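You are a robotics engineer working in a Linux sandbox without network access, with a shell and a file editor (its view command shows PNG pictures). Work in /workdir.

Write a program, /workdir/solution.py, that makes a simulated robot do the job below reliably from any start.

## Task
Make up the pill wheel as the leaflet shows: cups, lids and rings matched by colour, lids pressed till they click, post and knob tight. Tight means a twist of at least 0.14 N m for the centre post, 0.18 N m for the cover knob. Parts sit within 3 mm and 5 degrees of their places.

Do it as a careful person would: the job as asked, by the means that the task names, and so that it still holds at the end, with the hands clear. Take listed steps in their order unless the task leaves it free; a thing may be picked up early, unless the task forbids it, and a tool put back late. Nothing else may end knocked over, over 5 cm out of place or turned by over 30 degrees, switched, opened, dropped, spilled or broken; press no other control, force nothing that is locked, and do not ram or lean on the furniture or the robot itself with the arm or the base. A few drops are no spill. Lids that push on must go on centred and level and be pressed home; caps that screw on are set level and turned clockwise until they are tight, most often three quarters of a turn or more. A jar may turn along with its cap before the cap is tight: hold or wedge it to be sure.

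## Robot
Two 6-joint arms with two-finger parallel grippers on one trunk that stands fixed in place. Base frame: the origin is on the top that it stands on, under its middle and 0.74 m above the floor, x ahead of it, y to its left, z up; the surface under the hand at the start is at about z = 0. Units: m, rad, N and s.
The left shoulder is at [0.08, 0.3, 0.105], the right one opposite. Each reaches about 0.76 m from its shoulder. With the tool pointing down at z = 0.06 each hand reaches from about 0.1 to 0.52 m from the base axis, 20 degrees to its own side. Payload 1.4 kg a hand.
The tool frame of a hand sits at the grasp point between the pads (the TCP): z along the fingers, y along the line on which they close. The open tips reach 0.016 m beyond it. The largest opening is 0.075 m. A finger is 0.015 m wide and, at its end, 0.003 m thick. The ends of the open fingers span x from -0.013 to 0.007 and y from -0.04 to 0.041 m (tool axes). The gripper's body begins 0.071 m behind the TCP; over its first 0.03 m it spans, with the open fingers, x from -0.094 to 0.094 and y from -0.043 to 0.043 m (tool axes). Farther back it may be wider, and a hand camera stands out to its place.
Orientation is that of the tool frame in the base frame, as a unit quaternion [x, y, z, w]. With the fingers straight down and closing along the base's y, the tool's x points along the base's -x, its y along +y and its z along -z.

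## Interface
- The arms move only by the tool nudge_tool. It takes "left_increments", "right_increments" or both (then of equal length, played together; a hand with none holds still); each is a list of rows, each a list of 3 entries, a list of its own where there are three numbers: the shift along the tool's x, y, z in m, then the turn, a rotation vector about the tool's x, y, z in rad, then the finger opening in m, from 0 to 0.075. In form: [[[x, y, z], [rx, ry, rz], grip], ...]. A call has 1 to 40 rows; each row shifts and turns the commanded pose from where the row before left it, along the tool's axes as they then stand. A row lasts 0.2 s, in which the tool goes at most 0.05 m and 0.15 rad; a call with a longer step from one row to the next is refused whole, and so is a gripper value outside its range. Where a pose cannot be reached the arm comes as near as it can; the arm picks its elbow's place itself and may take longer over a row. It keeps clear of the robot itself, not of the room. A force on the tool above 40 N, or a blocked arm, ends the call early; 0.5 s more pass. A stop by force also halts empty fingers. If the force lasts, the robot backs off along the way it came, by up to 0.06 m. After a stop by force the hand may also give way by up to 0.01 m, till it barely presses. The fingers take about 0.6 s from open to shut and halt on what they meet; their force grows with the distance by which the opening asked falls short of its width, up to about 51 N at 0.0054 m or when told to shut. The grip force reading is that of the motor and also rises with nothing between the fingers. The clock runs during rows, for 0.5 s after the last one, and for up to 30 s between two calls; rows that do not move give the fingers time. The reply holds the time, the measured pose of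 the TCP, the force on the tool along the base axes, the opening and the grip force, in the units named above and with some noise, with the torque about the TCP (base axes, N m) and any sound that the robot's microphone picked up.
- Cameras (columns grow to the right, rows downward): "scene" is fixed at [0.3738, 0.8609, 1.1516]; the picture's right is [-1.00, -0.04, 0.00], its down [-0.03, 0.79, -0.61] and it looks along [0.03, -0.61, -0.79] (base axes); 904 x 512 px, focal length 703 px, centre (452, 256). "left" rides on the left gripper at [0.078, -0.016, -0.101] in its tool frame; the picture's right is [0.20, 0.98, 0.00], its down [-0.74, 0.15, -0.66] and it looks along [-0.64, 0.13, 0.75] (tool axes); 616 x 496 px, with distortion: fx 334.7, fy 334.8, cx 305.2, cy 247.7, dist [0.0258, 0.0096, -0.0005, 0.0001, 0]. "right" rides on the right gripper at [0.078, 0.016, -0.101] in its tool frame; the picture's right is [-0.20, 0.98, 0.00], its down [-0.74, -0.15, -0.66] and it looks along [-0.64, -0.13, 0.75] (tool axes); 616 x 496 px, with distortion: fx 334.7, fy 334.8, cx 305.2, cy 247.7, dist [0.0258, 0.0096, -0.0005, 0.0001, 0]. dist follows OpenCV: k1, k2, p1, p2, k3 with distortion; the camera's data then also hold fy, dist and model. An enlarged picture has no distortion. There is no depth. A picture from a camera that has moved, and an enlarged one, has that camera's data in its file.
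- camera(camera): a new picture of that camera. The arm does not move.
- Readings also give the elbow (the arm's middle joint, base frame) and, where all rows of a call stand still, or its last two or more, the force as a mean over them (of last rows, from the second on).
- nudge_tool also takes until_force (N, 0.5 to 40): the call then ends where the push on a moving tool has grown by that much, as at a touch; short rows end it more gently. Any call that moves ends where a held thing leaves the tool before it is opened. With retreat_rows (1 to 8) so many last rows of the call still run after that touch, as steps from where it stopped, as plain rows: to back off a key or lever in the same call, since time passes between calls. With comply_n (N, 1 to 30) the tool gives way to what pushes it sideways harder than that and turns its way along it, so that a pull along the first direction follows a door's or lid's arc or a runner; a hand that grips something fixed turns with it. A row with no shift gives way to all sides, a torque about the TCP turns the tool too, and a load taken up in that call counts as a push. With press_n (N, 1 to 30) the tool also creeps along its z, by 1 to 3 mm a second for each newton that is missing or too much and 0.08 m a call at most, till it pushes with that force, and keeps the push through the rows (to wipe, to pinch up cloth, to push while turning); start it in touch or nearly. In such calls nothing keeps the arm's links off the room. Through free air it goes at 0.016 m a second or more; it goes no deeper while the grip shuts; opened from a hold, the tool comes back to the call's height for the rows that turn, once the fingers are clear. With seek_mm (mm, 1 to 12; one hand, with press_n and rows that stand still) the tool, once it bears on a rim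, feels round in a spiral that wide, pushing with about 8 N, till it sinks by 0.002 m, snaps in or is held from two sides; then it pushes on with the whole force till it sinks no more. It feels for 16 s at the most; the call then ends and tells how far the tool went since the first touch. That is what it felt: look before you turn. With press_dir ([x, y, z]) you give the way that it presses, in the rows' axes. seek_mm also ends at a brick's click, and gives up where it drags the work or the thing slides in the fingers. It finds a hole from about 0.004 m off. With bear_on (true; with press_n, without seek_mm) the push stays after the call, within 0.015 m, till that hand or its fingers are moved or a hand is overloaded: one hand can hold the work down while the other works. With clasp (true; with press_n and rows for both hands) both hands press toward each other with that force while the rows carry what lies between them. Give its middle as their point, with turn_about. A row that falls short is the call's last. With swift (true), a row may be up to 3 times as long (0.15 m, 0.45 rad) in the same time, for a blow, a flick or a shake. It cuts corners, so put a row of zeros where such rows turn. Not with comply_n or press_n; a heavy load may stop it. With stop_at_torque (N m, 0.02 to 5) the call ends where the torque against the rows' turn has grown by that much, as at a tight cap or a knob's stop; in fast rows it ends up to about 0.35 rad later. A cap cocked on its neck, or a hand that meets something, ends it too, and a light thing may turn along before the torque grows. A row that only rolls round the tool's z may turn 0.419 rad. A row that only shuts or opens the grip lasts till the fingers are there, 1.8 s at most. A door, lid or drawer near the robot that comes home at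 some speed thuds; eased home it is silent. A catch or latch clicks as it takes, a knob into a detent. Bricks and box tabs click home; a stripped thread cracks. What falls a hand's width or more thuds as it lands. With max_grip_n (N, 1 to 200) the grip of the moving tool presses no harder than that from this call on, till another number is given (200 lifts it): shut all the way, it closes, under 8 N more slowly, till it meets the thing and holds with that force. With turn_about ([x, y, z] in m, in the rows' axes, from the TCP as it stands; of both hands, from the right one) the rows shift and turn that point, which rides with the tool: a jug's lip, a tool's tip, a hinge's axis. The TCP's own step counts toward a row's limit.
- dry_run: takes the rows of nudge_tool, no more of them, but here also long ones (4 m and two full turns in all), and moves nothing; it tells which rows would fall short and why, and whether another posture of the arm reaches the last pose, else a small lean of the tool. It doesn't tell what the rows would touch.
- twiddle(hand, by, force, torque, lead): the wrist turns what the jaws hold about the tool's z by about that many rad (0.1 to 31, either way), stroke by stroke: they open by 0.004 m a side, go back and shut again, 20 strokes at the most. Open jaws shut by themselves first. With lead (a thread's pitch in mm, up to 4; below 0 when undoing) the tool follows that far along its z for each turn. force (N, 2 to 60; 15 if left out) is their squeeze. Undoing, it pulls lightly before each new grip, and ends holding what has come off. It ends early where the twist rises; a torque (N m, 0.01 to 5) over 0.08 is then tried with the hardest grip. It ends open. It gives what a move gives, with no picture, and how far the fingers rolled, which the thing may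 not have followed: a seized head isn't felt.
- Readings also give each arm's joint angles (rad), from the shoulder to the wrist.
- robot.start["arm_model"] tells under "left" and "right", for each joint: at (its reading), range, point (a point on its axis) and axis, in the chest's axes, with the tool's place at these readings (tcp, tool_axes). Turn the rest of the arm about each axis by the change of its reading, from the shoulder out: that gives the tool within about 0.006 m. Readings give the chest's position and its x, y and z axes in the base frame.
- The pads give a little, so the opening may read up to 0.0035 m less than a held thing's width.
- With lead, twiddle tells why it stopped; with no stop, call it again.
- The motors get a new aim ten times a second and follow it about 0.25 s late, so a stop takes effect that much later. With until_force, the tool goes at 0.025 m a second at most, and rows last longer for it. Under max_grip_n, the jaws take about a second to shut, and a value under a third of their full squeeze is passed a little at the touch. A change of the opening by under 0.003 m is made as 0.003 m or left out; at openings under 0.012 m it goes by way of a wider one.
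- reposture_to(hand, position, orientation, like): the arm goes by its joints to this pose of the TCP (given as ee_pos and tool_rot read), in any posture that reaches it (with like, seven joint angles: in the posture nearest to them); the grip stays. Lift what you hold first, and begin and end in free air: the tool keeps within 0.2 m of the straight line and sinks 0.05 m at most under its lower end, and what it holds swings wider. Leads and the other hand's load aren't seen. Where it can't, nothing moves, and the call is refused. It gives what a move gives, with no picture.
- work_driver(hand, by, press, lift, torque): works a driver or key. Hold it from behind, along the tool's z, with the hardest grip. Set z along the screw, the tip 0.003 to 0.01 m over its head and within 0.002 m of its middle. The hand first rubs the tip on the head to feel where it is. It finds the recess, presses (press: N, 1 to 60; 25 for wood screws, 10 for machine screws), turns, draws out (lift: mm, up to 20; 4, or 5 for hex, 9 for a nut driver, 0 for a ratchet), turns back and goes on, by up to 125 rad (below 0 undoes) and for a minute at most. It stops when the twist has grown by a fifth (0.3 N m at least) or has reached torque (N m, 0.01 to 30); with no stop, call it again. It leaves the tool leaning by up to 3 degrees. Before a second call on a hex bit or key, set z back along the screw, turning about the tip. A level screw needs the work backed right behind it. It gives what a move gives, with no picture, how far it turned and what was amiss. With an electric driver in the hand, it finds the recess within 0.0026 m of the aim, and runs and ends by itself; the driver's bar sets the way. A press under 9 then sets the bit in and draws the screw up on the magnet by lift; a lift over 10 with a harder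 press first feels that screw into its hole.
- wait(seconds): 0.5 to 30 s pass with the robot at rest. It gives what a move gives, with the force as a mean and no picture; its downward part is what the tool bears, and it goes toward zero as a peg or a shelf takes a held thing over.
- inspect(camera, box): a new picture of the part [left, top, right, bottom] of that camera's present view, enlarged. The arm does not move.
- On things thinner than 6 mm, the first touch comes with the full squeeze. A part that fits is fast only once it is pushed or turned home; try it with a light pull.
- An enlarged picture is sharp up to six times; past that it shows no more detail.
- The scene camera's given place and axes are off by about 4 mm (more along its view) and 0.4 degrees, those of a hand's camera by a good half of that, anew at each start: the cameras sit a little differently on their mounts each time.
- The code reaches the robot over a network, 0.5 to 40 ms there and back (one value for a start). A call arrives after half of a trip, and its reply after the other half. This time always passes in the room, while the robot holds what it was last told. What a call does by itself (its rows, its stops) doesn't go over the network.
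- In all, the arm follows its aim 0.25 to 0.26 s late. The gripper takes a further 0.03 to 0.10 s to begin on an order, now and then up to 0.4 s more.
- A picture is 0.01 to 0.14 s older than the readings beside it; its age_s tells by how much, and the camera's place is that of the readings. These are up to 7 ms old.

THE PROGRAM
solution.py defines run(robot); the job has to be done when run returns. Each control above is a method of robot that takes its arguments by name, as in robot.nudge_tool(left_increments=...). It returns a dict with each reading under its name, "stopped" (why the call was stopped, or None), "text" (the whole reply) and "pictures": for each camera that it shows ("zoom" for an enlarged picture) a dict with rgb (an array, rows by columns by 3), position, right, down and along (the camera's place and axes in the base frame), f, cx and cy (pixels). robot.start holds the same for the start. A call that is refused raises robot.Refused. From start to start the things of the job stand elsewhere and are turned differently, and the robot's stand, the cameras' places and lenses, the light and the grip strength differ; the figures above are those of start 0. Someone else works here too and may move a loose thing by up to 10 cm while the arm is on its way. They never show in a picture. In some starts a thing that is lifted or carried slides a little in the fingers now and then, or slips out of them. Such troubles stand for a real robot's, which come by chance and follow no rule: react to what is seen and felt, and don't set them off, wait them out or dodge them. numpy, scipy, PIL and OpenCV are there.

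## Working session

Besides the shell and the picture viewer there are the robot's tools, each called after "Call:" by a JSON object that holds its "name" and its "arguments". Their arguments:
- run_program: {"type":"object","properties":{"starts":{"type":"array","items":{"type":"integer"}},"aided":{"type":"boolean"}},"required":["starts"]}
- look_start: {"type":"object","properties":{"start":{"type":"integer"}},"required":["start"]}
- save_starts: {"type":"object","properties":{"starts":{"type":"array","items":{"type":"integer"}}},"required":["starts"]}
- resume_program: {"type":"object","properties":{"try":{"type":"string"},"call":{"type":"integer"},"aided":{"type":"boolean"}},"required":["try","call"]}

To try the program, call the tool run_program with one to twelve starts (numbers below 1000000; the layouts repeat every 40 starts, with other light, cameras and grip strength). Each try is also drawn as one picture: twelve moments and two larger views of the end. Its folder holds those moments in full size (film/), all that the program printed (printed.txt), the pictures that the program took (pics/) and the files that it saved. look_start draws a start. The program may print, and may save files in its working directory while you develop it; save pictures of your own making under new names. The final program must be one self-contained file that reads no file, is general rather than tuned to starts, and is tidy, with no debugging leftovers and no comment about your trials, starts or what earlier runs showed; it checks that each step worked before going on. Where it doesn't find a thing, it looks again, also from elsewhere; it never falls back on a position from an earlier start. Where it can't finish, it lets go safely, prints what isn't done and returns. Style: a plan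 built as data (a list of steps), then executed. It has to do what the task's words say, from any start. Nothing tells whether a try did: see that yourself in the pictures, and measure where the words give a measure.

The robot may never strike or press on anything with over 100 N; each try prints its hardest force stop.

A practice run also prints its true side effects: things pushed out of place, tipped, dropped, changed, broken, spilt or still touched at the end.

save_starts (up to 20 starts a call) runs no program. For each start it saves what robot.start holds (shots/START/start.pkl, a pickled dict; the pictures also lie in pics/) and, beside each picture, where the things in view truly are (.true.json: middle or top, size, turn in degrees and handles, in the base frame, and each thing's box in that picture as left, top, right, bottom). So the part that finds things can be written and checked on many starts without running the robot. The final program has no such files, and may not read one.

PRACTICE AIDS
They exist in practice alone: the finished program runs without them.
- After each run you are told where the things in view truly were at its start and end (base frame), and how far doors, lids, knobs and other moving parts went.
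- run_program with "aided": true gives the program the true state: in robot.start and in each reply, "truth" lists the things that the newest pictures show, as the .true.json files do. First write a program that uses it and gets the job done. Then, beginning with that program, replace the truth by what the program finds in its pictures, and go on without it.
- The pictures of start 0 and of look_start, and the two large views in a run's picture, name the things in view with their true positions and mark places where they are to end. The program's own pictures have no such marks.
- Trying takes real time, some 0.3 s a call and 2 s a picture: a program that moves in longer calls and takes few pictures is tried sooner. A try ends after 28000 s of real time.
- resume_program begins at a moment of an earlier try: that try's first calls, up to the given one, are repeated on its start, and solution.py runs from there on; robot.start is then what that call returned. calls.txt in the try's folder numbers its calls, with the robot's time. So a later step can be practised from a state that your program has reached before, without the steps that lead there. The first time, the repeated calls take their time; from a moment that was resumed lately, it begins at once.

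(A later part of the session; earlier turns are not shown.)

```bash
cd /workdir && cat src/e_survey.py src/f_sight.py
```

```text
# ---------------------------------------------------------------- finding things

CELL = 0.004
GRID = np.stack(np.meshgrid(np.arange(-0.2, 0.92, CELL), np.arange(-0.56, 0.8, CELL), [0.0], indexing="ij"), -1)[:, :, 0]
RANGE_ERROR = {"cup": 0.014, "lid": 0.008, "knob": 0.03, "post": 0.035, "cover": 0.015}  # of a distance told by size


def page_points(across, upward):
    return np.array([[-rise * np.sin(PAGE_LEAN), side, rise * np.cos(PAGE_LEAN)] for side in across for rise in upward])


def in_plain_sight(table, view, leaflet=True):
    """A mask of the picture without the arms and the leaflet."""
    free = np.ones(view.rgb.shape[:2], np.float32)
    for arm in table.arms:
        foot = [[*arm.root[:2], height, 0.04] for height in (0.02, 0.06)]
        for *middle, radius in np.vstack([foot, *arm_balls(arm, arm.pose, arm.gap)]):
            if radius > 0.015 and radius * view.scale(middle) < 0.2 * view.focal[0]:
                cv2.circle(free, view.project(middle).clip(-5000, 5000).astype(int).tolist(), int(1.2 * radius * view.scale(middle)), 0, -1)
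    if leaflet and table.leaflet is not None:
        page = table.leaflet @ page_points(np.linspace(-0.51, 0.51, 9) * PAGE_WIDTH, np.linspace(0, PAGE_HEIGHT, 7))
        ahead = [point for point in page if view.scale(point) < view.focal[0] / 0.04]
        if len(ahead) > 2:
            cv2.fillConvexPoly(free, cv2.convexHull(view.project(ahead).astype(np.int32)), 0)
    return free


def from_above(view, image, height):
    """The picture, laid out on the table's grid at that height."""
    return sample(image, view.project(GRID + UP * height))


def disc(radius):
    cells = np.arange(-int(radius / CELL), int(radius / CELL) + 1) * CELL
    return (np.hypot(*np.meshgrid(cells, cells)) <= radius).astype(np.float32)


def mean_round(image, radius):
    return cv2.filter2D(image, -1, disc(radius) / disc(radius).sum(), borderType=cv2.BORDER_CONSTANT)


def find_leaflet(table, view):
    """Fits the leaning page to the paper white in the picture."""
    free = in_plain_sight(table, view, leaflet=False)
    paper = cv2.GaussianBlur(view.mask("paper") * free, (0, 0), 1.5)
    across, upward = np.linspace(-0.5, 0.5, 15) * (PAGE_WIDTH - 0.016), np.linspace(0.008, PAGE_HEIGHT - 0.008, 9)
    page = page_points(across, upward)
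    border = np.vstack([page_points(across, (-0.012, PAGE_HEIGHT + 0.012)), page_points(np.array([-0.5, 0.5]) * (PAGE_WIDTH + 0.024), upward)])

    def share(points, poses):
        cos, sin = np.cos(poses[:, 2:]), np.sin(poses[:, 2:])
        x, y, z = points.T
        pixels = view.project(np.stack([poses[:, :1] + cos * x - sin * y, poses[:, 1:2] + sin * x + cos * y, z + 0 * cos], -1))
        return sample(paper, pixels).sum(1) / (sample(free, pixels).sum(1) + 0.15 * len(points))

    poses = np.array(list(itertools.product(np.arange(0.15, 0.9, 0.04), np.arange(-0.5, 0.55, 0.05), np.pi + np.arange(-1.4, 1.5, 0.2))))
    around = np.array(list(itertools.product((-1, 0, 1), repeat=3))) * [0.02, 0.025, 0.1]
    poses = poses[np.argsort(share(border, poses) - 2 * share(page, poses))[:60]]
    for shrink in (1.0, 1.0, 0.5, 0.5, 0.25, 0.25, 0.12, 0.12):
        trials = (poses[:, None] + shrink * around).reshape(-1, 3)
        scores = (share(page, trials) - share(border, trials)).reshape(len(poses), -1)
        poses += shrink * around[scores.argmax(1)]
    x, y, yaw = poses[scores.max(1).argmax()]
    if scores.max() > 0.3:
        table.leaflet = standing([x, y, 0.0], yaw)


def find_wheel(table, eye, view):
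    """Looks for the seven colours in their circle; tells whether they were found."""
    free = in_plain_sight(table, view)
    paints = [paint for paint, _ in wheel_solids(table)[:len(COLOURS)]]
    maps = [np.minimum(mean_round(from_above(view, view.mask(paint) * free, RING[1][1]), 0.026), 0.12) for paint in paints]
    deck = mean_round(from_above(view, view.mask("paper") * free, DECK), DISC[0][0])
    options = []
    for yaw in np.radians(np.arange(0, 360, 6)):
        offsets = [np.round(turn(UP * yaw) @ ring_place(colour) / CELL).astype(int)[:2] for colour in COLOURS]
        votes = 0.6 * deck + sum(np.roll(found, -offset, (0, 1)) for found, offset in zip(maps, offsets))
        options.append((votes.max(), yaw, np.argmax(votes)))
    votes, yaw, cell = max(options)
    if votes < 0.4:
        return False
    guess = standing(GRID.reshape(-1, 3)[cell], yaw)
    close = eye.look(guess.p, 0.13)
    for slack in (0.014, 0.005):
        guess, share = fit(close, wheel_solids(table), guess, np.array([slack, slack, 0.0005]), np.array([1e-4, 1e-4, 0.15]))
    if share > 0.3:
        table.move_wheel(guess)
    return share > 0.3


def candidates(table, view, free, thing):
    """Places where the picture has a patch of the thing's colour and size that nothing else accounts for."""
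    def patches(floor):
        found = from_above(view, view.mask("clear" if thing.kind == "cover" else thing.paint) * free, floor + BULK[thing.kind][0][2] / 2)
        return mean_round(found, radius) - 0.8 * mean_round(found, 2.2 * radius)

    def within(reach, place):
        return np.linalg.norm(GRID[..., :2] - place[:2], axis=2) < reach

    radius = 0.02 if thing.kind == "post" else thing.radius
    score, floors = patches(0.0), np.zeros(GRID.shape[:2])
    taken = [(0.02, other.middle) for other in table.standing_things() if other is not thing and other.paint == thing.paint]
    taken += [(COVER_RADIUS, other.middle) for other in table.standing_things() if other is table.cover is not thing]
    taken += [(0.105, table.wheel.p)] if table.wheel is not None else []
    for reach, place in taken + [(fixture[2] + 0.01, fixture) for fixture in table.fixtures]:
        score[within(reach, place)] = 0
    if table.cover.fitted:
        roof, height = within(COVER_RADIUS, table.cover.pose.p), table.cover.pose.p[2] + COVER_ROOF
        score[roof], floors[roof] = patches(height)[roof], height
    places = []
    while score.max() > 0.3 and len(places) < 4:
        places.append(GRID.reshape(-1, 3)[np.argmax(score)] + UP * floors.flat[np.argmax(score)])
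        score[within(2 * radius, places[-1])] = 0
    return places


def lying(thing, middle, yaw):
    """The pose of the thing on its side, with its axis toward yaw."""
    axes = turn(UP * yaw) @ turn([0, np.pi / 2, 0])
    return Pose(axes, np.array([middle[0], middle[1], thing.width / 2]) - axes @ thing.points.mean(0))


def pinpoint(view, thing, guess, slack, hidden_by=()):
    """The pose of a thing that rests near the guess, and the share of its outline that is seen there."""
    pose, score = match(view, thing.paint, thing.points, guess, slack)
    sway = 1e-4 if guess.tilt < 0.4 else np.array([1e-4, 1e-4, 0.2])
    pose, share = fit(view, [(thing.paint, thing.points)], pose, 0.005, sway, hidden_by)
    middle = thing.points.mean(0)
    distance = np.linalg.norm(pose @ middle - view.pose.p)
    ray, back = (pose @ middle - view.pose.p) / distance, guess @ middle - pose @ middle
    # The distance is told by the thing's size, by the height at which it rests, and by the guess.
    shifts = (0.0, back[2] / min(ray[2], -0.05), back @ ray)
    spreads = np.array([RANGE_ERROR[thing.kind] * distance, 0.002 / ray[2], slack / 2])
    return pose.shifted(ray * np.average(shifts, weights=spreads ** -2)), share * (score > 0.3)


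def stud_shown(view, pose):
    """How much a thin rod stands out where the post's stud would be."""
    rod = view.project(pose @ np.outer(np.linspace(POST_BODY + 0.008, POST_TOP - 0.002, 12), UP))
    across = (rod[-1] - rod[0])[::-1] * [1, -1] / (np.linalg.norm(rod[-1] - rod[0]) + 1e-6) * view.scale(pose.p)
    profile = sample(view.tone, rod[:, None] + np.outer(np.linspace(-0.006, 0.006, 13), across)).mean(0)
    return np.linalg.norm(profile[4:9, None] - profile[[0, -1]], axis=2).min(1).max()


def looks_hollow(view, pose, top):
    inner = view.project(pose @ rims(((0.004, top), (0.007, top), (0.01, top))))
    rim = view.project(pose @ rims(((0.0142, top),)))
    return np.median(sample(view.val, inner)) < 0.85 * np.median(sample(view.val, rim))


def readings(view, thing, place):
    """The ways in which the patch at this place could be the thing: how well each fits, and the pose."""
    pose, share = pinpoint(view, thing, standing(place), 0.03 if thing.kind == "cover" else 0.018)
    if thing.kind in ("cup", "lid"):
        hollow = looks_hollow(view, pose, SHAPES[thing.kind][-1][1])
        return [(share - 0.25 * (hollow != (thing.kind == "cup")), pose)]
    if thing.kind != "post":
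        return [(share, pose)]
    found = [(share, pose)]
    for yaw in np.radians(np.arange(0, 180, 22.5)):
        pose, share = pinpoint(view, thing, lying(thing, place, yaw), 0.018)
        found += [(share, pose), (share, lying(thing, pose @ thing.points.mean(0), bearing(-pose.R[:, 2])))]
    return sorted(((share - 0.3 + 2 * min(stud_shown(view, pose), 0.15), pose) for share, pose in found), key=lambda pair: -pair[0])


def survey(table, eye):
    """Takes a picture and finds in it what is missing, or no longer where it was."""
    view = eye.look()
    if table.wheel is None:
        find_wheel(table, eye, view)
    free = in_plain_sight(table, view)
    loose = [thing for thing in table.things if not thing.fitted and all(arm.load is not thing for arm in table.arms)]
    for thing in loose:
        places = candidates(table, view, free, thing)
        if thing.pose is not None:
            if any(span(place, thing.middle) < thing.radius + 0.004 for place in places) and thing is not table.cover:
                continue
            places = [place for place in places if 0.02 < span(place, thing.middle) < 0.14]
        for place in places:
            close = eye.look(place + thing.points.mean(0), 0.06 if thing is table.cover else 0.05)
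            alike = [other for other in table.things if other.paint == thing.paint]
            (score, pose), seen = max(((readings(close, other, place)[0], other) for other in alike), key=lambda pair: pair[0][0])
            if score > 0.55 and seen in loose:
                seen.pose = pose
                table.ground.append(pose.p[:2].tolist())
                if seen is thing:
                    break


# ---------------------------------------------------------------- the hands' cameras

def fingertip(side, gap):
    """The last 16 mm of a finger, in the tool's axes."""
    corners = np.array([(6.2, 0.3, 16), (6.2, 3.1, 16), (-4.8, 0.3, 16), (-4.8, 3.1, 16),
                        (6.2, 0.8, 0), (6.2, 6.5, 0), (-20.5, 0.8, 0), (-20.5, 3.6, 0)]) / 1000
    return (corners + [0, gap / 2, 0]) * [1, side, 1]


def wheel_solids(table):
    """The coloured parts of the wheel as far as it is made up. They look pale through the cover."""
    solids = [(colour, rims(RING, ring_place(colour))) for colour in COLOURS]
    solids += [(thing.paint, thing.points + table.seat(thing))
               for thing in table.things if thing.fitted and thing.kind in ("cup", "lid")]
    veiled = table.cover.fitted or any(arm.load is table.cover for arm in table.arms)
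    return [("pale " + paint if veiled else paint, points) for paint, points in solids]


def look_alikes(table, view, thing):
    """Outlines of the parts of the wheel that lie under the thing and have its colour."""
    top = (thing.points + table.seat(thing))[:, 2].max()
    return [silhouette(view, table.wheel, points)[1] for paint, points in wheel_solids(table)
            if paint == thing.paint and points[:, 2].max() < top - 0.001]


def landmarks(table):
    """Loose things of bright colour whose places are known."""
    return [thing for thing in table.standing_things() if thing.kind in ("cup", "lid") and thing.upright and not thing.fitted]


def swivel_to_landmarks(view, table):
    """Turns the camera's pose till the colours in the picture lie on the landmarks."""
    marks = [(thing.paint, thing.middle) for thing in landmarks(table)]
    if table.wheel is not None:
        marks += [(colour, table.wheel @ (ring_place(colour) + UP * DECK)) for colour in COLOURS]
    reach, votes = 60, 0.0
    for paint, place in marks:
        if view.shows(place):
            blurred = cv2.GaussianBlur(view.mask(paint), (0, 0), min(40.0, 0.014 * view.scale(place)))
            padded = cv2.copyMakeBorder(blurred, *[reach] * 4, cv2.BORDER_CONSTANT, value=0)
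            votes = votes + cv2.getRectSubPix(padded, (2 * reach + 1,) * 2, tuple(view.project(place) + reach))
    if np.max(votes) > 0:
        down, right = (np.array(np.unravel_index(np.argmax(votes), votes.shape)) - reach) / view.focal[::-1]
        view.pose = view.pose @ Pose(turn([0.9 * down, -0.9 * right, 0]), np.zeros(3))


def sightings(view, table):
    """Landmarks in the picture: place on the table, place in the camera's axes, and the worth of that distance."""
    swivel_to_landmarks(view, table)
    found = []
    if table.wheel is not None and view.shows(table.wheel.p):
        pose, share = fit(view, wheel_solids(table), table.wheel, 0.012, 0.06)
        if share > 0.5:
            found += [(table.wheel @ spot, pose @ spot, 1.0) for spot in (ring_place(colour) + UP * DECK for colour in COLOURS)]
    for thing in landmarks(table):
        if view.shows(thing.middle, 0.025) and view.scale(thing.middle) > 900:
            guess, score = match(view, thing.paint, thing.points, thing.pose, 0.02)
            pose, share = fit(view, [(thing.paint, thing.points)], guess, 0.006, 1e-4)
            if score > 0.6 and share > 0.7:
                found.append((thing.middle, pose @ thing.points.mean(0), 0.25))
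    return [(place, view.pose.inverse() @ seen, worth) for place, seen, worth in found]


def mount_offset(arm, view):
    """Where the open fingertips show in the picture, against where they should."""
    guess = view.pose @ arm.lens(arm.errors).inverse()
    pose, share = fit(view, [("dark", fingertip(side, arm.opening)) for side in (-1, 1)], guess, 0.004, 1e-4)
    return (guess.inverse() @ pose).p if share > 0.5 else None


def solve_errors(arm, records):
    def misses(errors):
        parts = [errors / ERROR_SPREAD]
        for reading, places, seen, worth in records:
            miss = (arm.true_pose(reading, errors) @ arm.lens(errors)).inverse() @ places - seen
            rays = seen / np.linalg.norm(seen, axis=1, keepdims=True)
            miss -= rays * (miss * rays).sum(1, keepdims=True) * (1 - worth[:, None])
            parts.append(miss.ravel() / 0.0012)
        return np.concatenate(parts)

    solution = least_squares(misses, arm.errors, loss="soft_l1", x_scale=ERROR_SPREAD, max_nfev=25)
    arm.errors = solution.x
    return float(np.median(np.abs(solution.fun[len(ERROR_SPREAD):]))) * 0.0012


def vantage(table, arm, place, pitch, lean, roll, distances=(0.115, 0.15)):
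    """A pose from which the hand's camera has the place well in view, or None."""
    room = Room(table, arm)
    swing = bearing(place - arm.root)
    for back, short in itertools.product(distances, (0.0, 0.04, -0.04, 0.08)):
        axes = wrist_axes(swing, pitch, lean, roll) @ FINGERS_DOWN
        pose = Pose(axes, place - short * heading(swing) - axes @ [-0.015, 0, back])
        if arm.reserve(pose) > 0.05 and room.at(pose, WIDE_OPEN) > 0.035 and passable(table, arm, pose):
            return pose
    return None


def calibrate(table, arm, centre):
    """Looks at the landmarks round the centre from several sides, and finds what the readings are off by."""
    postures = [(0.1, 0, 0), (0.1, 0, -0.8), (0.15, 0, -1.6), (0.15, 0.45, -1.5), (0.65, 0, 0), (0.15, -0.45, 1.5),
                (0.15, 0, 1.6), (0.1, 0, 0.8), (0.35, 0.3, 0.3), (0.35, -0.3, -0.3)]
    records, scatter = [], 1.0
    arm.jaws(WIDE_OPEN)
    offsets = []
    for posture in postures:
        pose = vantage(table, arm, centre, *posture)
        if pose is None:
            continue
        travel(table, arm, pose)
        view = arm.look()
        offset = mount_offset(arm, view)
        if offset is not None:
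            offsets.append(arm.mount_shift - offset)
            arm.mount_shift = np.median(offsets, axis=0)
        found = sightings(view, table)
        if found:
            records.append((arm.reading, *(np.array(column) for column in zip(*found))))
            scatter = solve_errors(arm, records)
    if len(records) < 3 or scatter > 0.002 or not offsets:
        raise Trouble(f"the {arm.side} arm could not be calibrated")
    arm.calibrated = True


def lookouts(table, place, rolls, distances):
    """Arms and poses from which a hand's camera sees the place."""
    for arm in sorted(table.arms, key=lambda arm: span(arm.root, place) - 0.15 * arm.sign):
        for roll in rolls if arm.calibrated else ():
            poses = (vantage(table, arm, place, pitch, 0.0, roll, distances) for pitch in (0.0, 0.3, 0.55, 0.8))
            pose = next((pose for pose in poses if pose is not None), None)
            if pose is not None:
                yield arm, pose


def search(table, found, near):
    """Looks round until found() holds: with the scene camera, then with the hands' cameras from place to place."""
    survey(table, table.scene)
    if found():
        return True
    for arm in table.arms:
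        park(table, arm)
    survey(table, table.scene)
    places = [np.array([x, y, 0.0]) for x in (0.1, 0.3, 0.5, 0.68) for y in (-0.35, -0.12, 0.1, 0.32, 0.55)]
    for place in [near * [1, 1, 0]] + sorted(places, key=lambda place: span(place, near)):
        for arm, pose in itertools.islice(lookouts(table, place, (0.0, 0.8, -0.8), (0.16, 0.2, 0.25)), 2):
            if found():
                return True
            travel(table, arm, pose)
            survey(table, arm)
    return found()


def examine_post(table):
    """Looks at the post from near by until it is plain whether it stands, or which way it lies."""
    post = table.post
    for arm, pose in lookouts(table, post.middle, (0.0, 0.8, -0.8), (0.11, 0.15)):
        travel(table, arm, pose)
        found = readings(arm.look(post.middle, 0.055), post, post.middle * [1, 1, 0])
        score, best = found[0]
        if score > 0.5 and all(score - other > 0.08 for other, rival in found if rival.R[:, 2] @ best.R[:, 2] < 0.5):
            post.pose = best
            return
        if score < 0.3:
            break
    table.lose(post)
    raise Trouble("the post is not where it was")


def track_wheel(table, arm):
    """Finds the wheel anew in the hand's picture, near where it was; tells whether that worked."""
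    view = arm.look()
    hidden = [] if arm.load is None else [silhouette(view, arm.pose @ arm.hold, arm.load.points)[1]]
    level = standing(table.wheel.p, bearing(table.wheel.R[:, 0]))
    pose, share = fit(view, wheel_solids(table), level, 0.008, np.array([0.008, 0.008, 0.08]), hidden)
    if share > 0.3:
        table.move_wheel(pose)
    return share > 0.3


def refind_wheel(table, arm):
    """Finds the wheel after it has been moved."""
    if not any(find_wheel(table, eye, eye.look()) for eye in (arm, table.scene)):
        table.lose_wheel()
        raise Trouble("the wheel is not where it was")
```

```bash
cd /workdir && cat src/g_hands.py
```

```text
# ---------------------------------------------------------------- taking and setting down

TIP_HEIGHTS = {"cup": 0.013, "lid": 0.003, "knob": 0.0035, "post": 0.022, "cover": 0.0455}  # over the thing's underside
SQUEEZE = {"cup": 14, "lid": 16, "knob": 22, "post": 25, "cover": 30}
PAD = np.array([0.001, 0.0, 0.010])
FINGER_ENDS = np.array([[0.007, 0.0, 0.016], [-0.005, 0.0, 0.016]])
SIGHT_LINE = np.array([-0.66, 0.0, 1.0])  # along which the hand's camera sees a held thing
LEEWAY = 0.007  # between each finger and the thing, on the way down
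HOVER = 0.045
ROOMY = 0.014
YAWS = np.radians(np.arange(0, 360, 10))
PITCHES = (0.0, -0.25, 0.15, 0.3, 0.45, 0.6, 0.7, *np.arange(0.8, 1.3, 0.03))


def grasp_pose(thing, pose, yaw, pitch, higher=0.0):
    """The tool's pose for pinching the thing across its axis; higher up and nearer the tips where reach is short."""
    axes = facing(yaw, pitch)
    if pose.tilt < 0.4:
        pinch, tips = pose.p, pose.p[2] + TIP_HEIGHTS[thing.kind] + higher
    else:
        pinch = pose @ (UP * 0.6 * BULK[thing.kind][0][2])
        tips = pinch[2] - 0.008
    place = pinch - axes @ PAD - 0.5 * higher * heading(yaw)
    return Pose(axes, np.array([place[0], place[1], tips - (FINGER_ENDS @ axes[2]).min()]))


def merit(arm, room, pose, gap, least_reserve=0.02):
    """How good a pose is to work at; None if it won't do."""
    reserve = arm.reserve(pose)
    if reserve < least_reserve:
        return None
    space = min(room.at(pose, gap), room.at(arm.nearest(above(pose, 0.025), 0.02), gap) - 0.002)
    if space < 0.003:
        return None
    return min(space, ROOMY) / ROOMY + 0.6 * min(reserve / 0.15, 1) - 0.02 * abs(arm.joints(pose)[5])


def grasps(table, arm, thing, pose, pitches, least_reserve=0.02):
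    """The ways for this arm to take the thing, best first: merit and (yaw, pitch, higher)."""
    room = Room(table, arm, thing, pose)
    along = bearing(pose.R[:, 2])
    yaws = YAWS + bearing(pose.p - arm.root) if pose.tilt < 0.4 else (along, along + np.pi)
    found = []
    for yaw, pitch in itertools.product(yaws, pitches):
        for higher in (0.0, 0.004, 0.007, 0.009) if thing.kind in ("cup", "cover") and pitch > 0.7 else (0.0,):
            tool = grasp_pose(thing, pose, yaw, pitch, higher)
            worth = merit(arm, room, tool, thing.width + 2 * LEEWAY, least_reserve)
            if worth is not None:
                worth -= sum(max(0.0, 0.6 - np.linalg.norm(turn_vector(axes.T @ tool.R))) for by, axes in thing.tried if by is arm)
                found.append((worth - 0.5 * abs(pitch) - 20 * higher, (yaw, pitch, higher)))
    return sorted(found, reverse=True)


def lower_onto(arm, thing, goal):
    """Lines the open fingers up well over the thing and brings them down round it, in corrected steps."""
    top = max(pillar[3] for pillar in thing.pillars(thing.pose)[:1 if thing.upright else None])
    clear = top + 0.012 - (goal @ FINGER_ENDS)[:, 2].min()
    for height in np.linspace(clear, 0.0, int(clear / 0.009) + 2)[:-1]:
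        step = arm.nearest(above(goal, height), 0.02)
        arm.settle(step, 0.002 if height == clear else 0.003, tries=3)
        if abs((arm.pose.inverse() @ step).p[1]) > (arm.gap - thing.width) / 2 - 0.002:
            raise Trouble(f"the hand does not line up with the {thing}")
    arm.settle(goal, 0.0012)
    if np.linalg.norm(arm.pose.p - goal.p) > 0.005:
        raise Trouble(f"the hand does not get down to the {thing}")


def seen_in_hand(arm):
    """The load's pose in the tool's axes as the camera has it, or None. It can only slide and rock between the pads."""
    thing = arm.load
    view = arm.look(arm.pose @ (arm.hold @ thing.points.mean(0)), 0.038)
    view.pose = arm.lens(arm.errors)
    pose, share = fit(view, [(thing.paint, thing.points)], arm.hold, np.array([0.003, 0.0005, 0.005]), np.array([0.005, 0.08, 0.005]))
    return pose if share > 0.45 else None


def check_hold(arm):
    """Notes how the load has slid since it was taken; tells whether it still sits well enough."""
    if not arm.grips(arm.load):
        raise Trouble(f"the {arm.load} has slipped out")
    before, now = arm.hold_as_seen, seen_in_hand(arm)
    if before is None or now is None:
        return True
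    slid = now @ before.inverse()
    shift, rocked = np.linalg.norm(slid @ arm.hold.p - arm.hold.p), np.linalg.norm(turn_vector(slid.R))
    if shift > 0.0012 or rocked > 0.03:
        arm.hold, arm.hold_as_seen = slid @ arm.hold, now
    return shift < 0.004 and rocked < 0.1


def take(table, arm, thing, way):
    """Takes the thing and lifts it a little."""
    goal, room = grasp_pose(thing, thing.pose, *way), Room(table, arm, thing, thing.pose)
    arm.gap = thing.width + 2 * LEEWAY
    if room.at(goal, arm.gap + LEEWAY) > min(ROOMY, room.at(goal, arm.gap) - 0.001):
        arm.gap += LEEWAY
    thing.tried += ((arm, goal.R),)
    travel(table, arm, above(goal, HOVER))
    view = arm.look(thing.middle, 0.045)
    pose, share = pinpoint(view, thing, thing.pose, 0.018, look_alikes(table, view, thing) if table.on_wheel(thing.middle) else ())
    if share < 0.45:
        table.lose(thing)
        raise Trouble(f"the {thing} is not where it was")
    thing.pose, goal = pose, grasp_pose(thing, pose, *way)
    if Room(table, arm, thing, pose, floor=-0.005).at(goal, arm.gap) < 0.0:
        raise Trouble(f"there is no room round the {thing}")
    lower_onto(arm, thing, goal)
    arm.jaws(0, max_grip_n=SQUEEZE[thing.kind])
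    if not arm.grips(thing):
        raise Trouble(f"the fingers missed the {thing}")
    hold, middle = arm.pose.inverse() @ thing.pose, thing.points.mean(0)
    arm.load, arm.hold, thing.tried = thing, hold.shifted([0, -(hold @ middle)[1], 0]), ()
    arm.hold_as_seen = seen_in_hand(arm)
    if arm.hold_as_seen is not None:
        miss = (arm.hold_as_seen @ middle - arm.hold @ middle) * [1, 0, 1]
        arm.hold = arm.hold.shifted(miss - 0.35 * miss[2] * SIGHT_LINE)
    arm.rise(0.02)


def let_go(arm, leeway):
    thing, arm.load = arm.load, None
    thing.pose = arm.pose @ arm.hold
    arm.jaws(thing.width + 2 * leeway)


def free_spots(table, thing, near):
    """Places among the known things that have room for this one, best first."""
    grid = np.array(list(itertools.product(np.arange(0.08, 0.56, 0.02), np.arange(-0.16, 0.7, 0.02))))
    edges = ConvexHull(table.ground).equations
    pillars = table.pillars(without=thing)
    space = (np.linalg.norm(grid[:, None] - pillars[:, :2], axis=2) - pillars[:, 2]).min(1) - thing.radius
    reach = np.linalg.norm(grid - table.left.root[:2], axis=1)
    elbow_room = np.min([np.linalg.norm(grid - place[:2], axis=1) for place in (table.left.root, table.right.root, MAST[0])], axis=0)
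    usable = ((grid @ edges[:, :2].T + edges[:, 2]).max(1) < 0) & (space > 0.015) & (elbow_room > 0.16) & (reach < 0.46)
    worth = 12 * np.minimum(space, 0.045) - np.linalg.norm(grid - near[:2], axis=1) - 2 * np.maximum(reach - 0.42, 0)
    return [np.append(grid[index], 0.0) for index in np.argsort(-worth) if usable[index]]


def raising_grasps(table, arm, thing, pose, least_reserve=0.02):
    """The ways to take a lying thing that let the hand stand it up."""
    ways = grasps(table, arm, thing, pose, (0.75, -0.75, 0.85, -0.85), least_reserve)
    return [(worth, way) for worth, way in ways if facing(*way[:2])[:, 2] @ pose.R[:, 2] < 0]


def handy_grasps(table, thing, pose, least):
    """The ways in which the left hand can go on with the thing from this pose with ease."""
    left = table.left
    ways = grasps(table, left, thing, pose, (0.0,), 0.12) if pose.tilt < 0.4 else raising_grasps(table, left, thing, pose, 0.08)
    return [way for worth, way in ways if worth + 0.5 * abs(way[1]) > least]


def parking(table, arm, attitude):
    """Where to set the load down, in that attitude, so that the left hand can go on with it; else where it came from."""
    thing, room = arm.load, Room(table, arm, arm.load, floor=-0.02)
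    for least, spot in itertools.product((1.4, 1.0), free_spots(table, thing, thing.pose.p)):
        options = []
        for yaw in YAWS[::2]:
            pose = standing(spot, yaw) @ attitude
            worth = merit(arm, room, pose @ arm.hold.inverse(), thing.width + 2 * LEEWAY, 0.06)
            if worth is not None and worth > least:
                options.append((worth, yaw))
        for _, yaw in sorted(options, reverse=True)[:1 if attitude.tilt < 0.4 else None]:
            pose = standing(spot, yaw) @ attitude
            if handy_grasps(table, thing, pose, least) and passable(table, arm, pose @ arm.hold.inverse(), 0.025):
                return pose
    return thing.pose


def set_down(table, arm, attitude):
    thing, place = arm.load, parking(table, arm, attitude)
    travel(table, arm, above(place @ arm.hold.inverse(), 0.025))
    check_hold(arm)
    arm.settle(arm.nearest(above(place @ arm.hold.inverse(), 0.008), 0.02), 0.002)
    arm.press(2, 0.016)
    let_go(arm, LEEWAY)
    thing.pose = Pose(place.R, np.append(thing.pose.p[:2], place.p[2]))
    arm.rise(HOVER)


def moves(table, thing):
    """Which arm may take the thing and how, best first, and the attitude to set it down in; None if it can go on the wheel."""
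    def ranked(ways_of):
        found = [(worth, way, arm) for arm in table.arms if arm.calibrated for worth, way in ways_of(arm)]
        return [(arm, way) for _, way, arm in sorted(found, key=lambda option: -option[0])]

    upright = standing([0.0, 0.0, 0.0])
    level = thing.upright and not table.on_wheel(thing.middle)
    if level:
        yield from ((table.left, way, None) for way in handy_grasps(table, thing, thing.pose, 0.95))
    if not thing.upright:
        yield from ((arm, way, upright) for arm, way in ranked(lambda arm: raising_grasps(table, arm, thing, thing.pose)))
    for arm, way in ranked(lambda arm: grasps(table, arm, thing, thing.pose, PITCHES)):
        ready = level and arm is table.left and way[1] == 0.0
        yield arm, way, None if ready else upright if thing.upright else lying(thing, (0.0, 0.0), 0.0)


def next_move(table, thing):
    """The best of the moves that the robot's own body allows."""
    barred = []
    for arm, way, attitude in moves(table, thing):
        goal = grasp_pose(thing, thing.pose, *way)
        if all(by is not arm or np.linalg.norm(turn_vector(axes.T @ goal.R)) > 0.2 for by, axes in barred):
            if passable(table, arm, goal, HOVER):
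                return arm, way, attitude
            barred.append((arm, goal.R))
    raise Trouble(f"no hand can take the {thing}")


def bring(table, thing):
    """Gets the thing into the left hand, upright and held from straight above."""
    survey(table, table.scene)
    for _ in range(4):
        if thing is table.post:
            examine_post(table)
        arm, way, attitude = next_move(table, thing)
        take(table, arm, thing, way)
        if attitude is None:
            return
        set_down(table, arm, attitude)
    raise Trouble(f"the {thing} could not be brought within reach")
```

```bash
cd /workdir && cat src/h_fit.py src/i_plan.py; cat dev/trace.py dev/aid.py dev/res.sh dev/build.sh dev/ms.py
```

```text
# ---------------------------------------------------------------- fitting

# Heights over the seat: where a part is lined up, where it is held up if it misses its place, and where it
# comes to rest before it is turned or pressed home.
LINE_UP = {"post": 0.05, "cup": 0.05, "lid": 0.05, "cover": 0.082, "knob": 0.04}
ENTRY = {"post": 0.011, "cup": 0.009, "lid": 0.0065, "cover": 0.026, "knob": 0.0085}
REST = {"post": 0.005, "cup": 0.0, "lid": 0.0015, "cover": 0.0, "knob": 0.0052}
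FEELERS = np.array([(0.6, 0), (1.8, 0), (-0.6, 0), (0.6, 1.2), (0.6, -1.2), (0.6, 0), (3, 0), (-1.8, 0)]) / 1000
BESIDE_THE_BORE = (0.0, 0.0045)
TIGHT = {"post": 0.14, "knob": 0.18}
RELEASE = 0.004
PRESS_LEAN = 0.23  # puts the wrist over the fingertips, so that it does not give way sideways
STROKE_START, STROKE = 1.9, 3.8


def best_yaw(table, arm, thing, pose_at, gap, drop):
    """The turn about the upright that leaves the hand most room and its joints most play."""
    room = Room(table, arm, thing)
    poses = [(pose_at(yaw), yaw) for yaw in YAWS]
    options = [(100 * min(room.at(pose, gap), 0.008) + 2 * min(arm.reserve(pose), 0.15) - 0.02 * abs(arm.joints(pose)[5]), yaw)
               for pose, yaw in poses if arm.reserve(pose) > 0.02 and room.at(pose, gap) > 0]
    for _, yaw in sorted(options, reverse=True):
        if passable(table, arm, pose_at(yaw), drop):
            return yaw
    raise Trouble(f"the hand cannot reach the place for the {thing}")


def height_on_axis(table, thing):
    """How far over its seat the left hand's camera sees a part; None if it doesn't see it centred there."""
    arm = table.left
    swivel = turn(UP * np.copysign(0.7, -arm.joints(arm.pose)[5]))
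    for attempt in range(3):
        if attempt:
            travel(table, arm, Pose(swivel @ arm.pose.R, arm.pose.p))
        if track_wheel(table, arm):
            seat = standing(table.wheel @ table.seat(thing))
            view = arm.look(seat @ thing.points.mean(0), 0.04)
            pose, share = fit(view, [(thing.paint, thing.points)], seat, np.array([0.0006, 0.0006, 0.006]), 1e-4,
                              look_alikes(table, view, thing))
            if share > 0.4 and span(pose.p, seat.p) < 0.0025:
                return pose.p[2] - seat.p[2]
    return None


def sits(table, thing):
    height = height_on_axis(table, thing)
    return height is not None and height < REST[thing.kind] + 0.003


def over_seat(table, height, yaw, aside=(0.0, 0.0)):
    """The left tool's pose that holds its load that high over the seat, and aside along the tool's x and y."""
    arm = table.left
    pose = standing(table.wheel @ (table.seat(arm.load) + UP * height), yaw) @ arm.hold.inverse()
    return pose.shifted(pose.R[:, :2] @ aside)


def line_up(table, thing):
    """Carries the part over its seat; returns its turn there."""
    arm = table.left
    for _ in range(3):
        yaw = best_yaw(table, arm, thing, lambda yaw: over_seat(table, REST[thing.kind], yaw), thing.width + 2 * RELEASE,
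                       LINE_UP[thing.kind])
        travel(table, arm, over_seat(table, LINE_UP[thing.kind], yaw))
        if not check_hold(arm):
            raise Trouble(f"the {thing} has slid in the fingers")
        if track_wheel(table, arm):
            return yaw
        refind_wheel(table, arm)
    raise Trouble("the wheel is not in sight")


def touch(table, yaw, aside):
    """Lowers the load till it bears; returns its height over the seat there, as the camera has it."""
    arm, entry = table.left, ENTRY[table.left.load.kind]
    arm.settle(over_seat(table, entry + 0.008, yaw, aside), 0.0012, tries=3)
    if not track_wheel(table, arm):
        raise Trouble("the wheel is not where it was")
    arm.settle(over_seat(table, entry + 0.003, yaw, aside), 0.0006, tries=6)
    arm.press(3, entry + 0.004)
    track_wheel(table, arm)
    return (arm.pose @ arm.hold).p[2] - (table.wheel @ table.seat(arm.load))[2]


def set_on(table, thing):
    """Lowers the part onto its seat, a little to one side or another, until it is seen to sink in."""
    arm, entry, rest = table.left, ENTRY[thing.kind], REST[thing.kind]
    yaw = line_up(table, thing)
    if thing.kind in TIGHT:
        # These sink in by little, so a touch on top of the stud first gauges how they sit in the fingers.
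        lower = touch(table, yaw, BESIDE_THE_BORE) - entry
        arm.hold = arm.hold.shifted(lower * UP + np.clip(lower, -0.002, 0.002) * (SIGHT_LINE - UP))
        arm.rise(0.012)
    for attempt, aside in enumerate(FEELERS):
        if touch(table, yaw, aside) < rest + (0.42 + 0.025 * attempt) * (entry - rest) or arm.clicked:
            return
        arm.rise(0.012)
        if not check_hold(arm):
            break
    raise Trouble(f"the {thing} does not go into its place")


def place(table, thing):
    """Puts a part on its seat and checks that it sits there."""
    if thing.fitted:
        return
    arm = table.left
    bring(table, thing)
    arm.clicked = False
    set_on(table, thing)
    let_go(arm, RELEASE)
    thing.fitted = True
    table.move_wheel(table.wheel)
    arm.rise(0.03)
    if not arm.clicked and not sits(table, thing):
        thing.fitted = False
        raise Trouble(f"the {thing} does not sit in its place")


def press_home(table, lid):
    """Presses the lid's middle with the shut fingertips until it clicks; one that doesn't is set on anew."""
    arm = table.left

    def over_lid(height, yaw):
        axes = facing(yaw, PRESS_LEAN)
        return Pose(axes, table.wheel @ (table.seat(lid) + UP * (BULK["lid"][0][2] + height)) - axes @ FINGER_ENDS[0])

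    place(table, lid)
    arm.jaws(0, max_grip_n=10)
    yaw = best_yaw(table, arm, lid, lambda yaw: over_lid(0.0, yaw), 0.0, 0.02)
    travel(table, arm, over_lid(0.02, yaw))
    if not track_wheel(table, arm):
        refind_wheel(table, arm)
        raise Trouble("the wheel has been moved")
    arm.settle(over_lid(0.007, yaw), 0.001)
    for force in (16, 23, 30):
        arm.press(force)
        if arm.clicked:
            break
    arm.rise(0.03)
    if not arm.clicked:
        lid.fitted = False
        raise Trouble(f"the {lid} has not clicked")
    arm.jaws(lid.width + 2 * LEEWAY)
    if not sits(table, lid):
        raise Trouble(f"the {lid.paint} cup has tipped under the push")


def screw_tight(table, thing):
    """Turns the part clockwise, stroke by stroke, until two strokes in a row end at the twist that is needed."""
    arm = table.left

    def on_axis(yaw):
        return grasp_pose(thing, standing(table.wheel @ (table.seat(thing) + UP * 0.0025)), yaw, 0.0)

    def arc(by, height=None):
        """Clockwise round the wheel's axis."""
        poses = [on_axis(yaw) for yaw in bearing(-arm.pose.R[:, 0]) - np.linspace(0, by, int(abs(by) / 0.12) + 2)[1:]]
        return [pose if height is None else pose.shifted(UP * (height - pose.p[2])) for pose in poses]

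    stops = 0
    for _ in range(16):
        arm.follow(arc(arm.joints(arm.pose)[5] - STROKE_START))
        if not track_wheel(table, arm):
            raise Trouble("the wheel is not where it was")
        arm.settle(arc(0.0)[-1], 0.001, tries=3)
        arm.jaws(0, max_grip_n=45)
        if not arm.grips(thing):
            raise Trouble(f"the fingers missed the {thing}")
        stopped = arm.follow(arc(STROKE, arm.pose.p[2]), press_n=9, stop_at_torque=TIGHT[thing.kind] + 0.08)
        arm.press(1, 0.0)
        arm.jaws(thing.width + 2 * LEEWAY)
        stops = stops + 1 if stopped else 0
        if stops == 2:
            break
    arm.rise(0.03)
    if stops < 2 or (height_on_axis(table, thing) or 0.0) > 0.0025:
        raise Trouble(f"the {thing} is not tight")


# ---------------------------------------------------------------- the plan

def look_round(table, _):
    """Finds the leaflet, the wheel and the parts, first with the arms as they stand and then with them out of the way."""
    for arm in (table.right, table.left, None):
        find_leaflet(table, table.scene.look())
        if arm is not None:
            park(table, arm)
    survey(table, table.scene)


def calibrate_arm(table, arm):
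    survey(table, table.scene)
    near = sorted((thing.middle for thing in landmarks(table)), key=lambda place: span(place, arm.root))[:6]
    if arm is table.left and table.wheel is not None:
        near = [table.wheel.p]
    if not near:
        raise Trouble(f"the {arm.side} arm has nothing to be calibrated on")
    calibrate(table, arm, np.median(near, axis=0))


def find_all(table, _):
    if not search(table, lambda: table.wheel is not None and not table.missing(), table.last_seen):
        raise Trouble("not found: " + ", ".join(map(str, table.missing() or ["the wheel"])))


def free_hand(table, arm):
    """Sets down what the hand still holds, opens it and lifts it."""
    thing = arm.load
    if thing is not None:
        arm.jaws(0)
        if arm.grips(thing):
            arm.rise(0.02)
            set_down(table, arm, standing([0.0, 0.0, 0.0]) if (arm.pose @ arm.hold).tilt < 0.8 else lying(thing, (0.0, 0.0), 0.0))
        else:
            thing.pose, arm.load = arm.pose @ arm.hold, None
            table.lose(thing)
    if arm.opening < 0.04:
        arm.jaws(arm.opening + 2 * RELEASE)
    if arm.pose.p[2] < 0.11:
        arm.rise(0.11 - arm.pose.p[2])


def withdraw(table, arm):
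    free_hand(table, arm)
    park(table, arm)


def recover(table):
    """After a mishap: frees the hands, and finds what has gone astray."""
    for arm in table.arms:
        free_hand(table, arm)
    if table.left.calibrated and (table.wheel is None or table.missing()):
        find_all(table, None)


def carry_out(table, plan):
    """Runs the steps in order, each up to five times; returns those that are not done."""
    for index, (action, subject, aim) in enumerate(plan):
        for attempt in range(5):
            try:
                if attempt and action is not withdraw:
                    recover(table)
                action(table, subject)
                break
            except (Trouble, table.robot.Refused) as trouble:
                print(f"{aim}: {trouble}")
        else:
            return plan[index:]
    return []


def preparation(table):
    return [(look_round, None, "look round"),
            (calibrate_arm, table.left, "calibrate the left arm"),
            (calibrate_arm, table.right, "calibrate the right arm"),
            (find_all, None, "find the parts")]


def assembly(table):
    """The leaflet's steps. Near parts go first, which clears the way to the far ones."""
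    def nearest_first(things):
        return sorted(things.values(), key=lambda thing: span(thing.pose.p, table.left.root))

    plan = [(place, table.post, "set the post on"), (screw_tight, table.post, "screw the post tight")]
    plan += [(place, cup, f"put the {cup} in its ring") for cup in nearest_first(table.cups)]
    for lid in nearest_first(table.lids):
        plan += [(place, lid, f"set the {lid} on"), (press_home, lid, f"press the {lid} home")]
    return plan + [(place, table.cover, "put the cover on"), (place, table.knob, "set the knob on"),
                   (screw_tight, table.knob, "screw the knob tight")]


def run(robot):
    table = Table(robot)
    undone = carry_out(table, preparation(table)) or carry_out(table, assembly(table))
    for arm in table.arms:
        undone += carry_out(table, [(withdraw, arm, f"take the {arm.side} hand away")])
    print("Not done: " + ", ".join(aim for _, _, aim in undone) if undone else "The pill wheel is made up.")
import time as _time, traceback
import builtins
_LOG=open('trace.txt','w')
def print(*a,**k):
    builtins.print(*a,file=_LOG,flush=True)
    if len(a)==1 and not str(a[0]).startswith(('[',' ')) or 'MOVED' in str(a[1:2]) or a[0]=='cpu': builtins.print(*a)
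SPY=TABLE=None; HELD=set()
_tinit=Table.__init__
def _ti(self,robot):
    global TABLE
    _tinit(self,robot); TABLE=self
Table.__init__=_ti
def _stamp():
    return f"[{SPY.n:4d} {SPY.t:6.1f}s]"
class Spy:
    def __init__(s,robot): s._r=robot; s.start=robot.start; s.n=0; s.t=0; s.Refused=robot.Refused; soak(robot.start)
    def __getattr__(s,name):
        f=getattr(s._r,name)
        def call(**k):
            s.n+=1; r=f(**k)
            for t in r.get('truth',[]):
                o=TRUTH.get(t['name']); held=TABLE is not None and any(a.load is not None and tname(a.load)==t['name'] for a in TABLE.arms)
                if held: HELD.add(t['name'])
                elif t['name'] in HELD: HELD.discard(t['name'])
                elif o and t['name']!='pill wheel base' and np.linalg.norm(np.subtract(o['centre'],t['centre']))>0.02 and t['centre'][2]<0.035: print(_stamp(),'   MOVED',t['name'],o['centre'],t['centre'],o['yaw'],t['yaw'],t['tilt'])
                elif o and t['name']=='pill wheel base' and np.linalg.norm(np.subtract(o['centre'],t['centre']))>0.02: print(_stamp(),'   MOVED',t['name'],o['centre'],t['centre'])
            soak(r); s.t=r.get('time_s',s.t)
            if r.get('stopped'): print(_stamp(),'   stopped:',r['stopped'])
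            for l in r.get('text','').split('\n'):
                if not l.startswith(('left_','right_','chest','time_s','left joints','right joints','stopped')) and name not in('camera','inspect','dry_run') and l: print(_stamp(),'   ',l[:200])
            return r
        return call
def _fmt(a):
    if isinstance(a,Arm): return a.side
    if isinstance(a,Thing): return str(a)
    if isinstance(a,Pose): return f"P{a.p*1000}t{np.degrees(a.tilt):.0f}"
    if isinstance(a,(Table,Camera)) or callable(a): return ''
    if isinstance(a,tuple): return '('+' '.join(_fmt(x) for x in a)+')'
    if isinstance(a,(float,np.floating)): return f"{a:.4f}"
    return str(a)
_depth=0
def _wrap(name,after=None,quiet=False):
    f=globals()[name]
    def g(*a,**k):
        global _depth
        if not quiet: print(_stamp(),' '*_depth+name,*[x for x in map(_fmt,a) if x])
        _depth+=1
        try: r=f(*a,**k)
        finally: _depth-=1
        if after:
            try: after(r,*a)
            except Exception as e: print(_stamp(),'trace error',name,repr(e))
        return r
    g.__name__=name; globals()[name]=g
def _off(thing):
    t=TRUTH.get(tname(thing))
    if t is None or thing.pose is None: return f"{thing}: {'None' if thing.pose is None else thing.pose.p*1000} truth {t and t['centre']}"
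    c=np.array(t['centre']); mid=thing.pose@(UP*BULK[thing.kind][-1][2]/2)
    return f"{thing}: off {(mid-c)*1000} tilt {np.degrees(thing.pose.tilt):.0f}/{t['tilt']}"
def _say(*a): print(_stamp(),' '*_depth+'  ->',*a)
def _report(r,table,*a):
    w=TRUTH.get('pill wheel base')
    _say('wheel',table.wheel and (table.wheel.p*1000,round(np.degrees(bearing(table.wheel.R[:,0])))),w and (w['centre'],w['yaw']-90),'leaflet',table.leaflet and (table.leaflet.p*1000,round(np.degrees(bearing(table.leaflet.R[:,0])))))
    for t in table.things: print('      ',_off(t))
_wrap('look_round',_report); _wrap('find_all',lambda r,table,*a:(_say('missing',table.missing())))
_wrap('calibrate',lambda r,table,arm,*a:_say(arm.errors*1000,arm.mount_shift*1000))
_wrap('solve_errors',lambda r,arm,rec:_say('scatter %.2f'%(r*1000),len(rec[-1][1])),True)
_wrap('examine_post',lambda r,table:_say(_off(table.post),np.degrees(bearing(table.post.pose.R[:,2])),TRUTH.get('centre post',{}).get('yaw')))
_wrap('take',lambda r,table,arm,th,way:_say(_off(th),'open',arm.opening,'seen',arm.hold_as_seen is not None and (arm.hold_as_seen.p-arm.hold.p)*1000))
_wrap('set_down',lambda r,table,arm,att:None)
_wrap('let_go',lambda r,arm,l:None,True)
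_wrap('set_on')
_wrap('touch',lambda r,table,yaw,aside:_say('touch',table.left.load,np.array(aside)*1000,'at',table.left.pose.R.T@((table.left.pose@table.left.hold).p-table.wheel@table.seat(table.left.load))*[1000,1000,-1000]),True)
_wrap('passable',lambda r,table,arm,goal,*a:None if r else _say('barred',arm.side,goal.p*1000,round(np.degrees(bearing(-goal.R[:,0]))),round(180-np.degrees(goal.tilt))),True)
_press=Arm.press
def _p(self,force,*a):
    p=self.pose; _press(self,force,*a)
    if force>10: _say('press',force,'moved',(p.inverse()@self.pose).p*1000,'F',self.reply['left_contact_force'],'yaw',round(np.degrees(bearing(-p.R[:,0]))))
Arm.press=_p
_wrap('check_hold',lambda r,arm:None if r else _say('hold bad'),True)
_wrap('track_wheel',lambda r,table,arm:None if r else _say('track failed'),True)
_wrap('height_on_axis',lambda r,table,th:_say('height',r and round(r*1000,1),'truth',[TRUTH.get(tname(th),{}).get(k) for k in('foot_top_z','tilt')]),True)
for _n in ('refind_wheel','search','recover','press_home','screw_tight'): _wrap(_n)
_wrap('place',lambda r,table,th:checkpoint(SPY,table,str(th).replace(' ','_')))
_pin=pinpoint
def pinpoint(view,thing,guess,slack,hidden_by=()):
    pose,share=_pin(view,thing,guess,slack,hidden_by)
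    if __import__('sys')._getframe(1).f_code.co_name=='take':
        top=SHAPES[thing.kind][-1][1]
        inner=view.project(pose@rims(((0.004,top),(0.007,top),(0.01,top)))); rim=view.project(pose@rims(((0.0142,top),)))
        _say('pin',thing,'shift',(pose.p-guess.p)*1000,'share %.2f'%share,'hollow %.2f'%(np.median(sample(view.val,inner))/np.median(sample(view.val,rim))))
    return pose,share
_move=Arm.move; ERR=[]
def _m(self,goal,*a,**o):
    r=_move(self,goal,*a,**o); ERR.append(np.round((self.pose.inverse()@goal).p*1000).astype(int).tolist()); return r
Arm.move=_m
_lower=lower_onto
def lower_onto(arm,thing,goal):
    ERR.clear()
    try: _lower(arm,thing,goal)
    finally: _say('lower gap %.0f res %.2f'%((arm.gap-thing.width)*500,arm.reserve(goal)),str(ERR).replace(' ',''))
_follow=Arm.follow
def _f(self,path,**o):
    z=self.pose.p[2]; r=_follow(self,path,**o)
    if 'stop_at_torque' in o: _say('stroke z %.1f -> %.1f'%((z-TABLE.wheel.p[2])*1000,(self.pose.p[2]-TABLE.wheel.p[2])*1000),'off %.1f'%(span(self.pose.p,TABLE.wheel.p)*1000),'wheel %.1f'%np.degrees(bearing(TABLE.wheel.R[:,0])),self.reply['left_ft_torque'][2],self.reply['left_contact_force'],self.opening,r)
    return r
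Arm.follow=_f
_run=run
def run(robot):
    global SPY
    SPY=Spy(robot); t0=_time.process_time()
    try: _run(SPY)
    except Exception: traceback.print_exc(file=__import__('sys').stdout)
    print('cpu',round(_time.process_time()-t0),'calls',SPY.n,'time',SPY.t)
import pickle
np.set_printoptions(precision=2,suppress=True,linewidth=170)
TRUTH={}
def soak(r):
    for t in r.get('truth',[]): TRUTH[t['name']]=t
    return r
def tname(t): return {'cup':t.paint+' pill cup','lid':t.paint+' cup lid','post':'centre post','cover':'clear cover','knob':'cover knob'}[t.kind]
def tpose(thing):
    t=TRUTH[tname(thing)]; c=np.array(t['centre'],float)
    if thing.kind=='post' and c[2]<0.02:
        a=heading(np.radians(t['yaw'])); print('post truth',t); return None
    c[2]=t['foot_top_z'][0]; return standing(c)
def truth_table(robot,table):
    soak(robot.start); soak(robot.camera(camera='scene'))
    for th in table.things:
        if tname(th) in TRUTH: th.pose=tpose(th)
    table.ground+=[th.pose.p[:2].tolist() for th in table.things if th.pose is not None]
    t=TRUTH['pill wheel base']; table.wheel=standing([*t['centre'][:2],0],np.radians(t['yaw']-90))
    table.leaflet=standing(table.wheel@np.array([-0.22,0.13,0])if False else table.wheel.p+0.23*heading(np.radians(t['yaw']+90))+0.13*heading(np.radians(t['yaw'])),np.radians(t['yaw']-90))
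def show(arm,tag=''):
    r=arm.reply; h=arm.side; P=arm.pose
    extra=[l for l in r['text'].split('\n') if not l.startswith(('left_','right_','chest','time_s','left joints','right joints','stopped'))]
    print(f"{tag:14s} t={r['time_s']} p={P.p*1000} tilt={np.degrees(Pose(P.R@FINGERS_DOWN,P.p).tilt):.1f} yaw={np.degrees(bearing(-P.R[:,0])):.0f} F={r[h+'_contact_force']} T={r[h+'_ft_torque']} o={r[h+'_opening']} g={r[h+'_grip_force']}",r['stopped'] or '',extra or '')
class Spy:
    def __init__(s,robot): s._r=robot; s.start=robot.start; s.n=0
    def __getattr__(s,name):
        f=getattr(s._r,name)
        def call(**k):
            s.n+=1; return soak(f(**k))
        return call
def pose_out(p): return None if p is None else (p.R.tolist(),p.p.tolist())
def pose_in(p): return None if p is None else Pose(np.array(p[0]),np.array(p[1]))
def checkpoint(robot,table,tag):
    st=dict(n=robot.n,ground=[list(map(float,g)) for g in table.ground],wheel=pose_out(table.wheel),leaflet=pose_out(table.leaflet),things=[(pose_out(t.pose),t.fitted) for t in table.things],
      arms=[dict(errors=a.errors.tolist(),cal=a.calibrated,gap=float(a.gap),load=None if a.load is None else table.things.index(a.load),hold=pose_out(a.hold),mount=pose_out(a.mount),shift=a.mount_shift.tolist()) for a in table.arms])
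    open(f'ck_{tag}.txt','w').write(repr(st))
def restore(robot,st):
    robot.start=dict(robot.wait(seconds=0.5)); robot.start['pictures']={n:robot.camera(camera=n)['pictures'][n] for n in('scene','left','right')}
    robot.n+=st['n']
    table=Table(robot); table.wheel=pose_in(st['wheel']); table.leaflet=pose_in(st['leaflet'])
    for t,(p,f) in zip(table.things,st['things']): t.pose=pose_in(p); t.fitted=f
    table.ground=st.get('ground') or table.ground+[th.pose.p[:2].tolist() for th in table.things if th.pose is not None]
    for a,d in zip(table.arms,st['arms']):
        a.errors=np.array(d['errors']); a.calibrated=d['cal']; a.gap=d['gap']; a.load=None if d['load'] is None else table.things[d['load']]; a.hold=pose_in(d['hold']); a.mount=pose_in(d['mount']); a.mount_shift=np.array(d['shift'])
    return table
def tshow(*names):
    for n in names:
        t=TRUTH.get(n); print('   truth',n,t and (t['centre'],t['yaw'],t['tilt'],t['foot_top_z'],{k:v for k,v in t.items() if k not in('name','centre','size','yaw','tilt','foot_top_z','box')}))
#!/bin/bash
# usage: res.sh checkpoint-file dev-file...
cd /workdir; ck=$1; shift; (cat src/*.py dev/aid.py; echo "CK=$(cat $ck)"; cat "$@") > solution.py; python -m py_compile solution.py
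#!/bin/bash
# usage: build.sh [extra dev files]
cd /workdir; cat src/*.py "$@" > solution.py; python -m py_compile solution.py
import sys; sys.path.insert(0,'/workdir/dev')
from sh import *
ims=[]
for a in sys.argv[2:]:
    run,_,cs=a.partition(':'); P=pics(run+'/' if False else run)
    for c in cs.split(','):
        lo,_,hi=c.partition('-')
        for n in sorted(P):
            if int(lo.rstrip('z'))<=n<=int((hi or lo).rstrip('z')) and (not c.endswith('z') or 'zoom' in P[n]):
                im=np.array(Image.open(P[n]).convert('RGB')); k=616/im.shape[1]; im=cv2.resize(im,None,fx=k,fy=k,interpolation=cv2.INTER_AREA)[:496]
                im=np.vstack([im,np.zeros((496-len(im),616,3),np.uint8)]); cv2.putText(im,f"{run[9:]}:{n}",(8,28),0,0.9,(255,0,0),2); ims.append(im)
cols=int(sys.argv[1]); ims+=[ims[0]*0]*(-len(ims)%cols)
S=np.vstack([np.hstack(ims[i:i+cols]) for i in range(0,len(ims),cols)])
if S.shape[1]>1400: k=1400/S.shape[1]; S=cv2.resize(S,None,fx=k,fy=k,interpolation=cv2.INTER_AREA)
Image.fromarray(S).save('/workdir/view/a.png')
```

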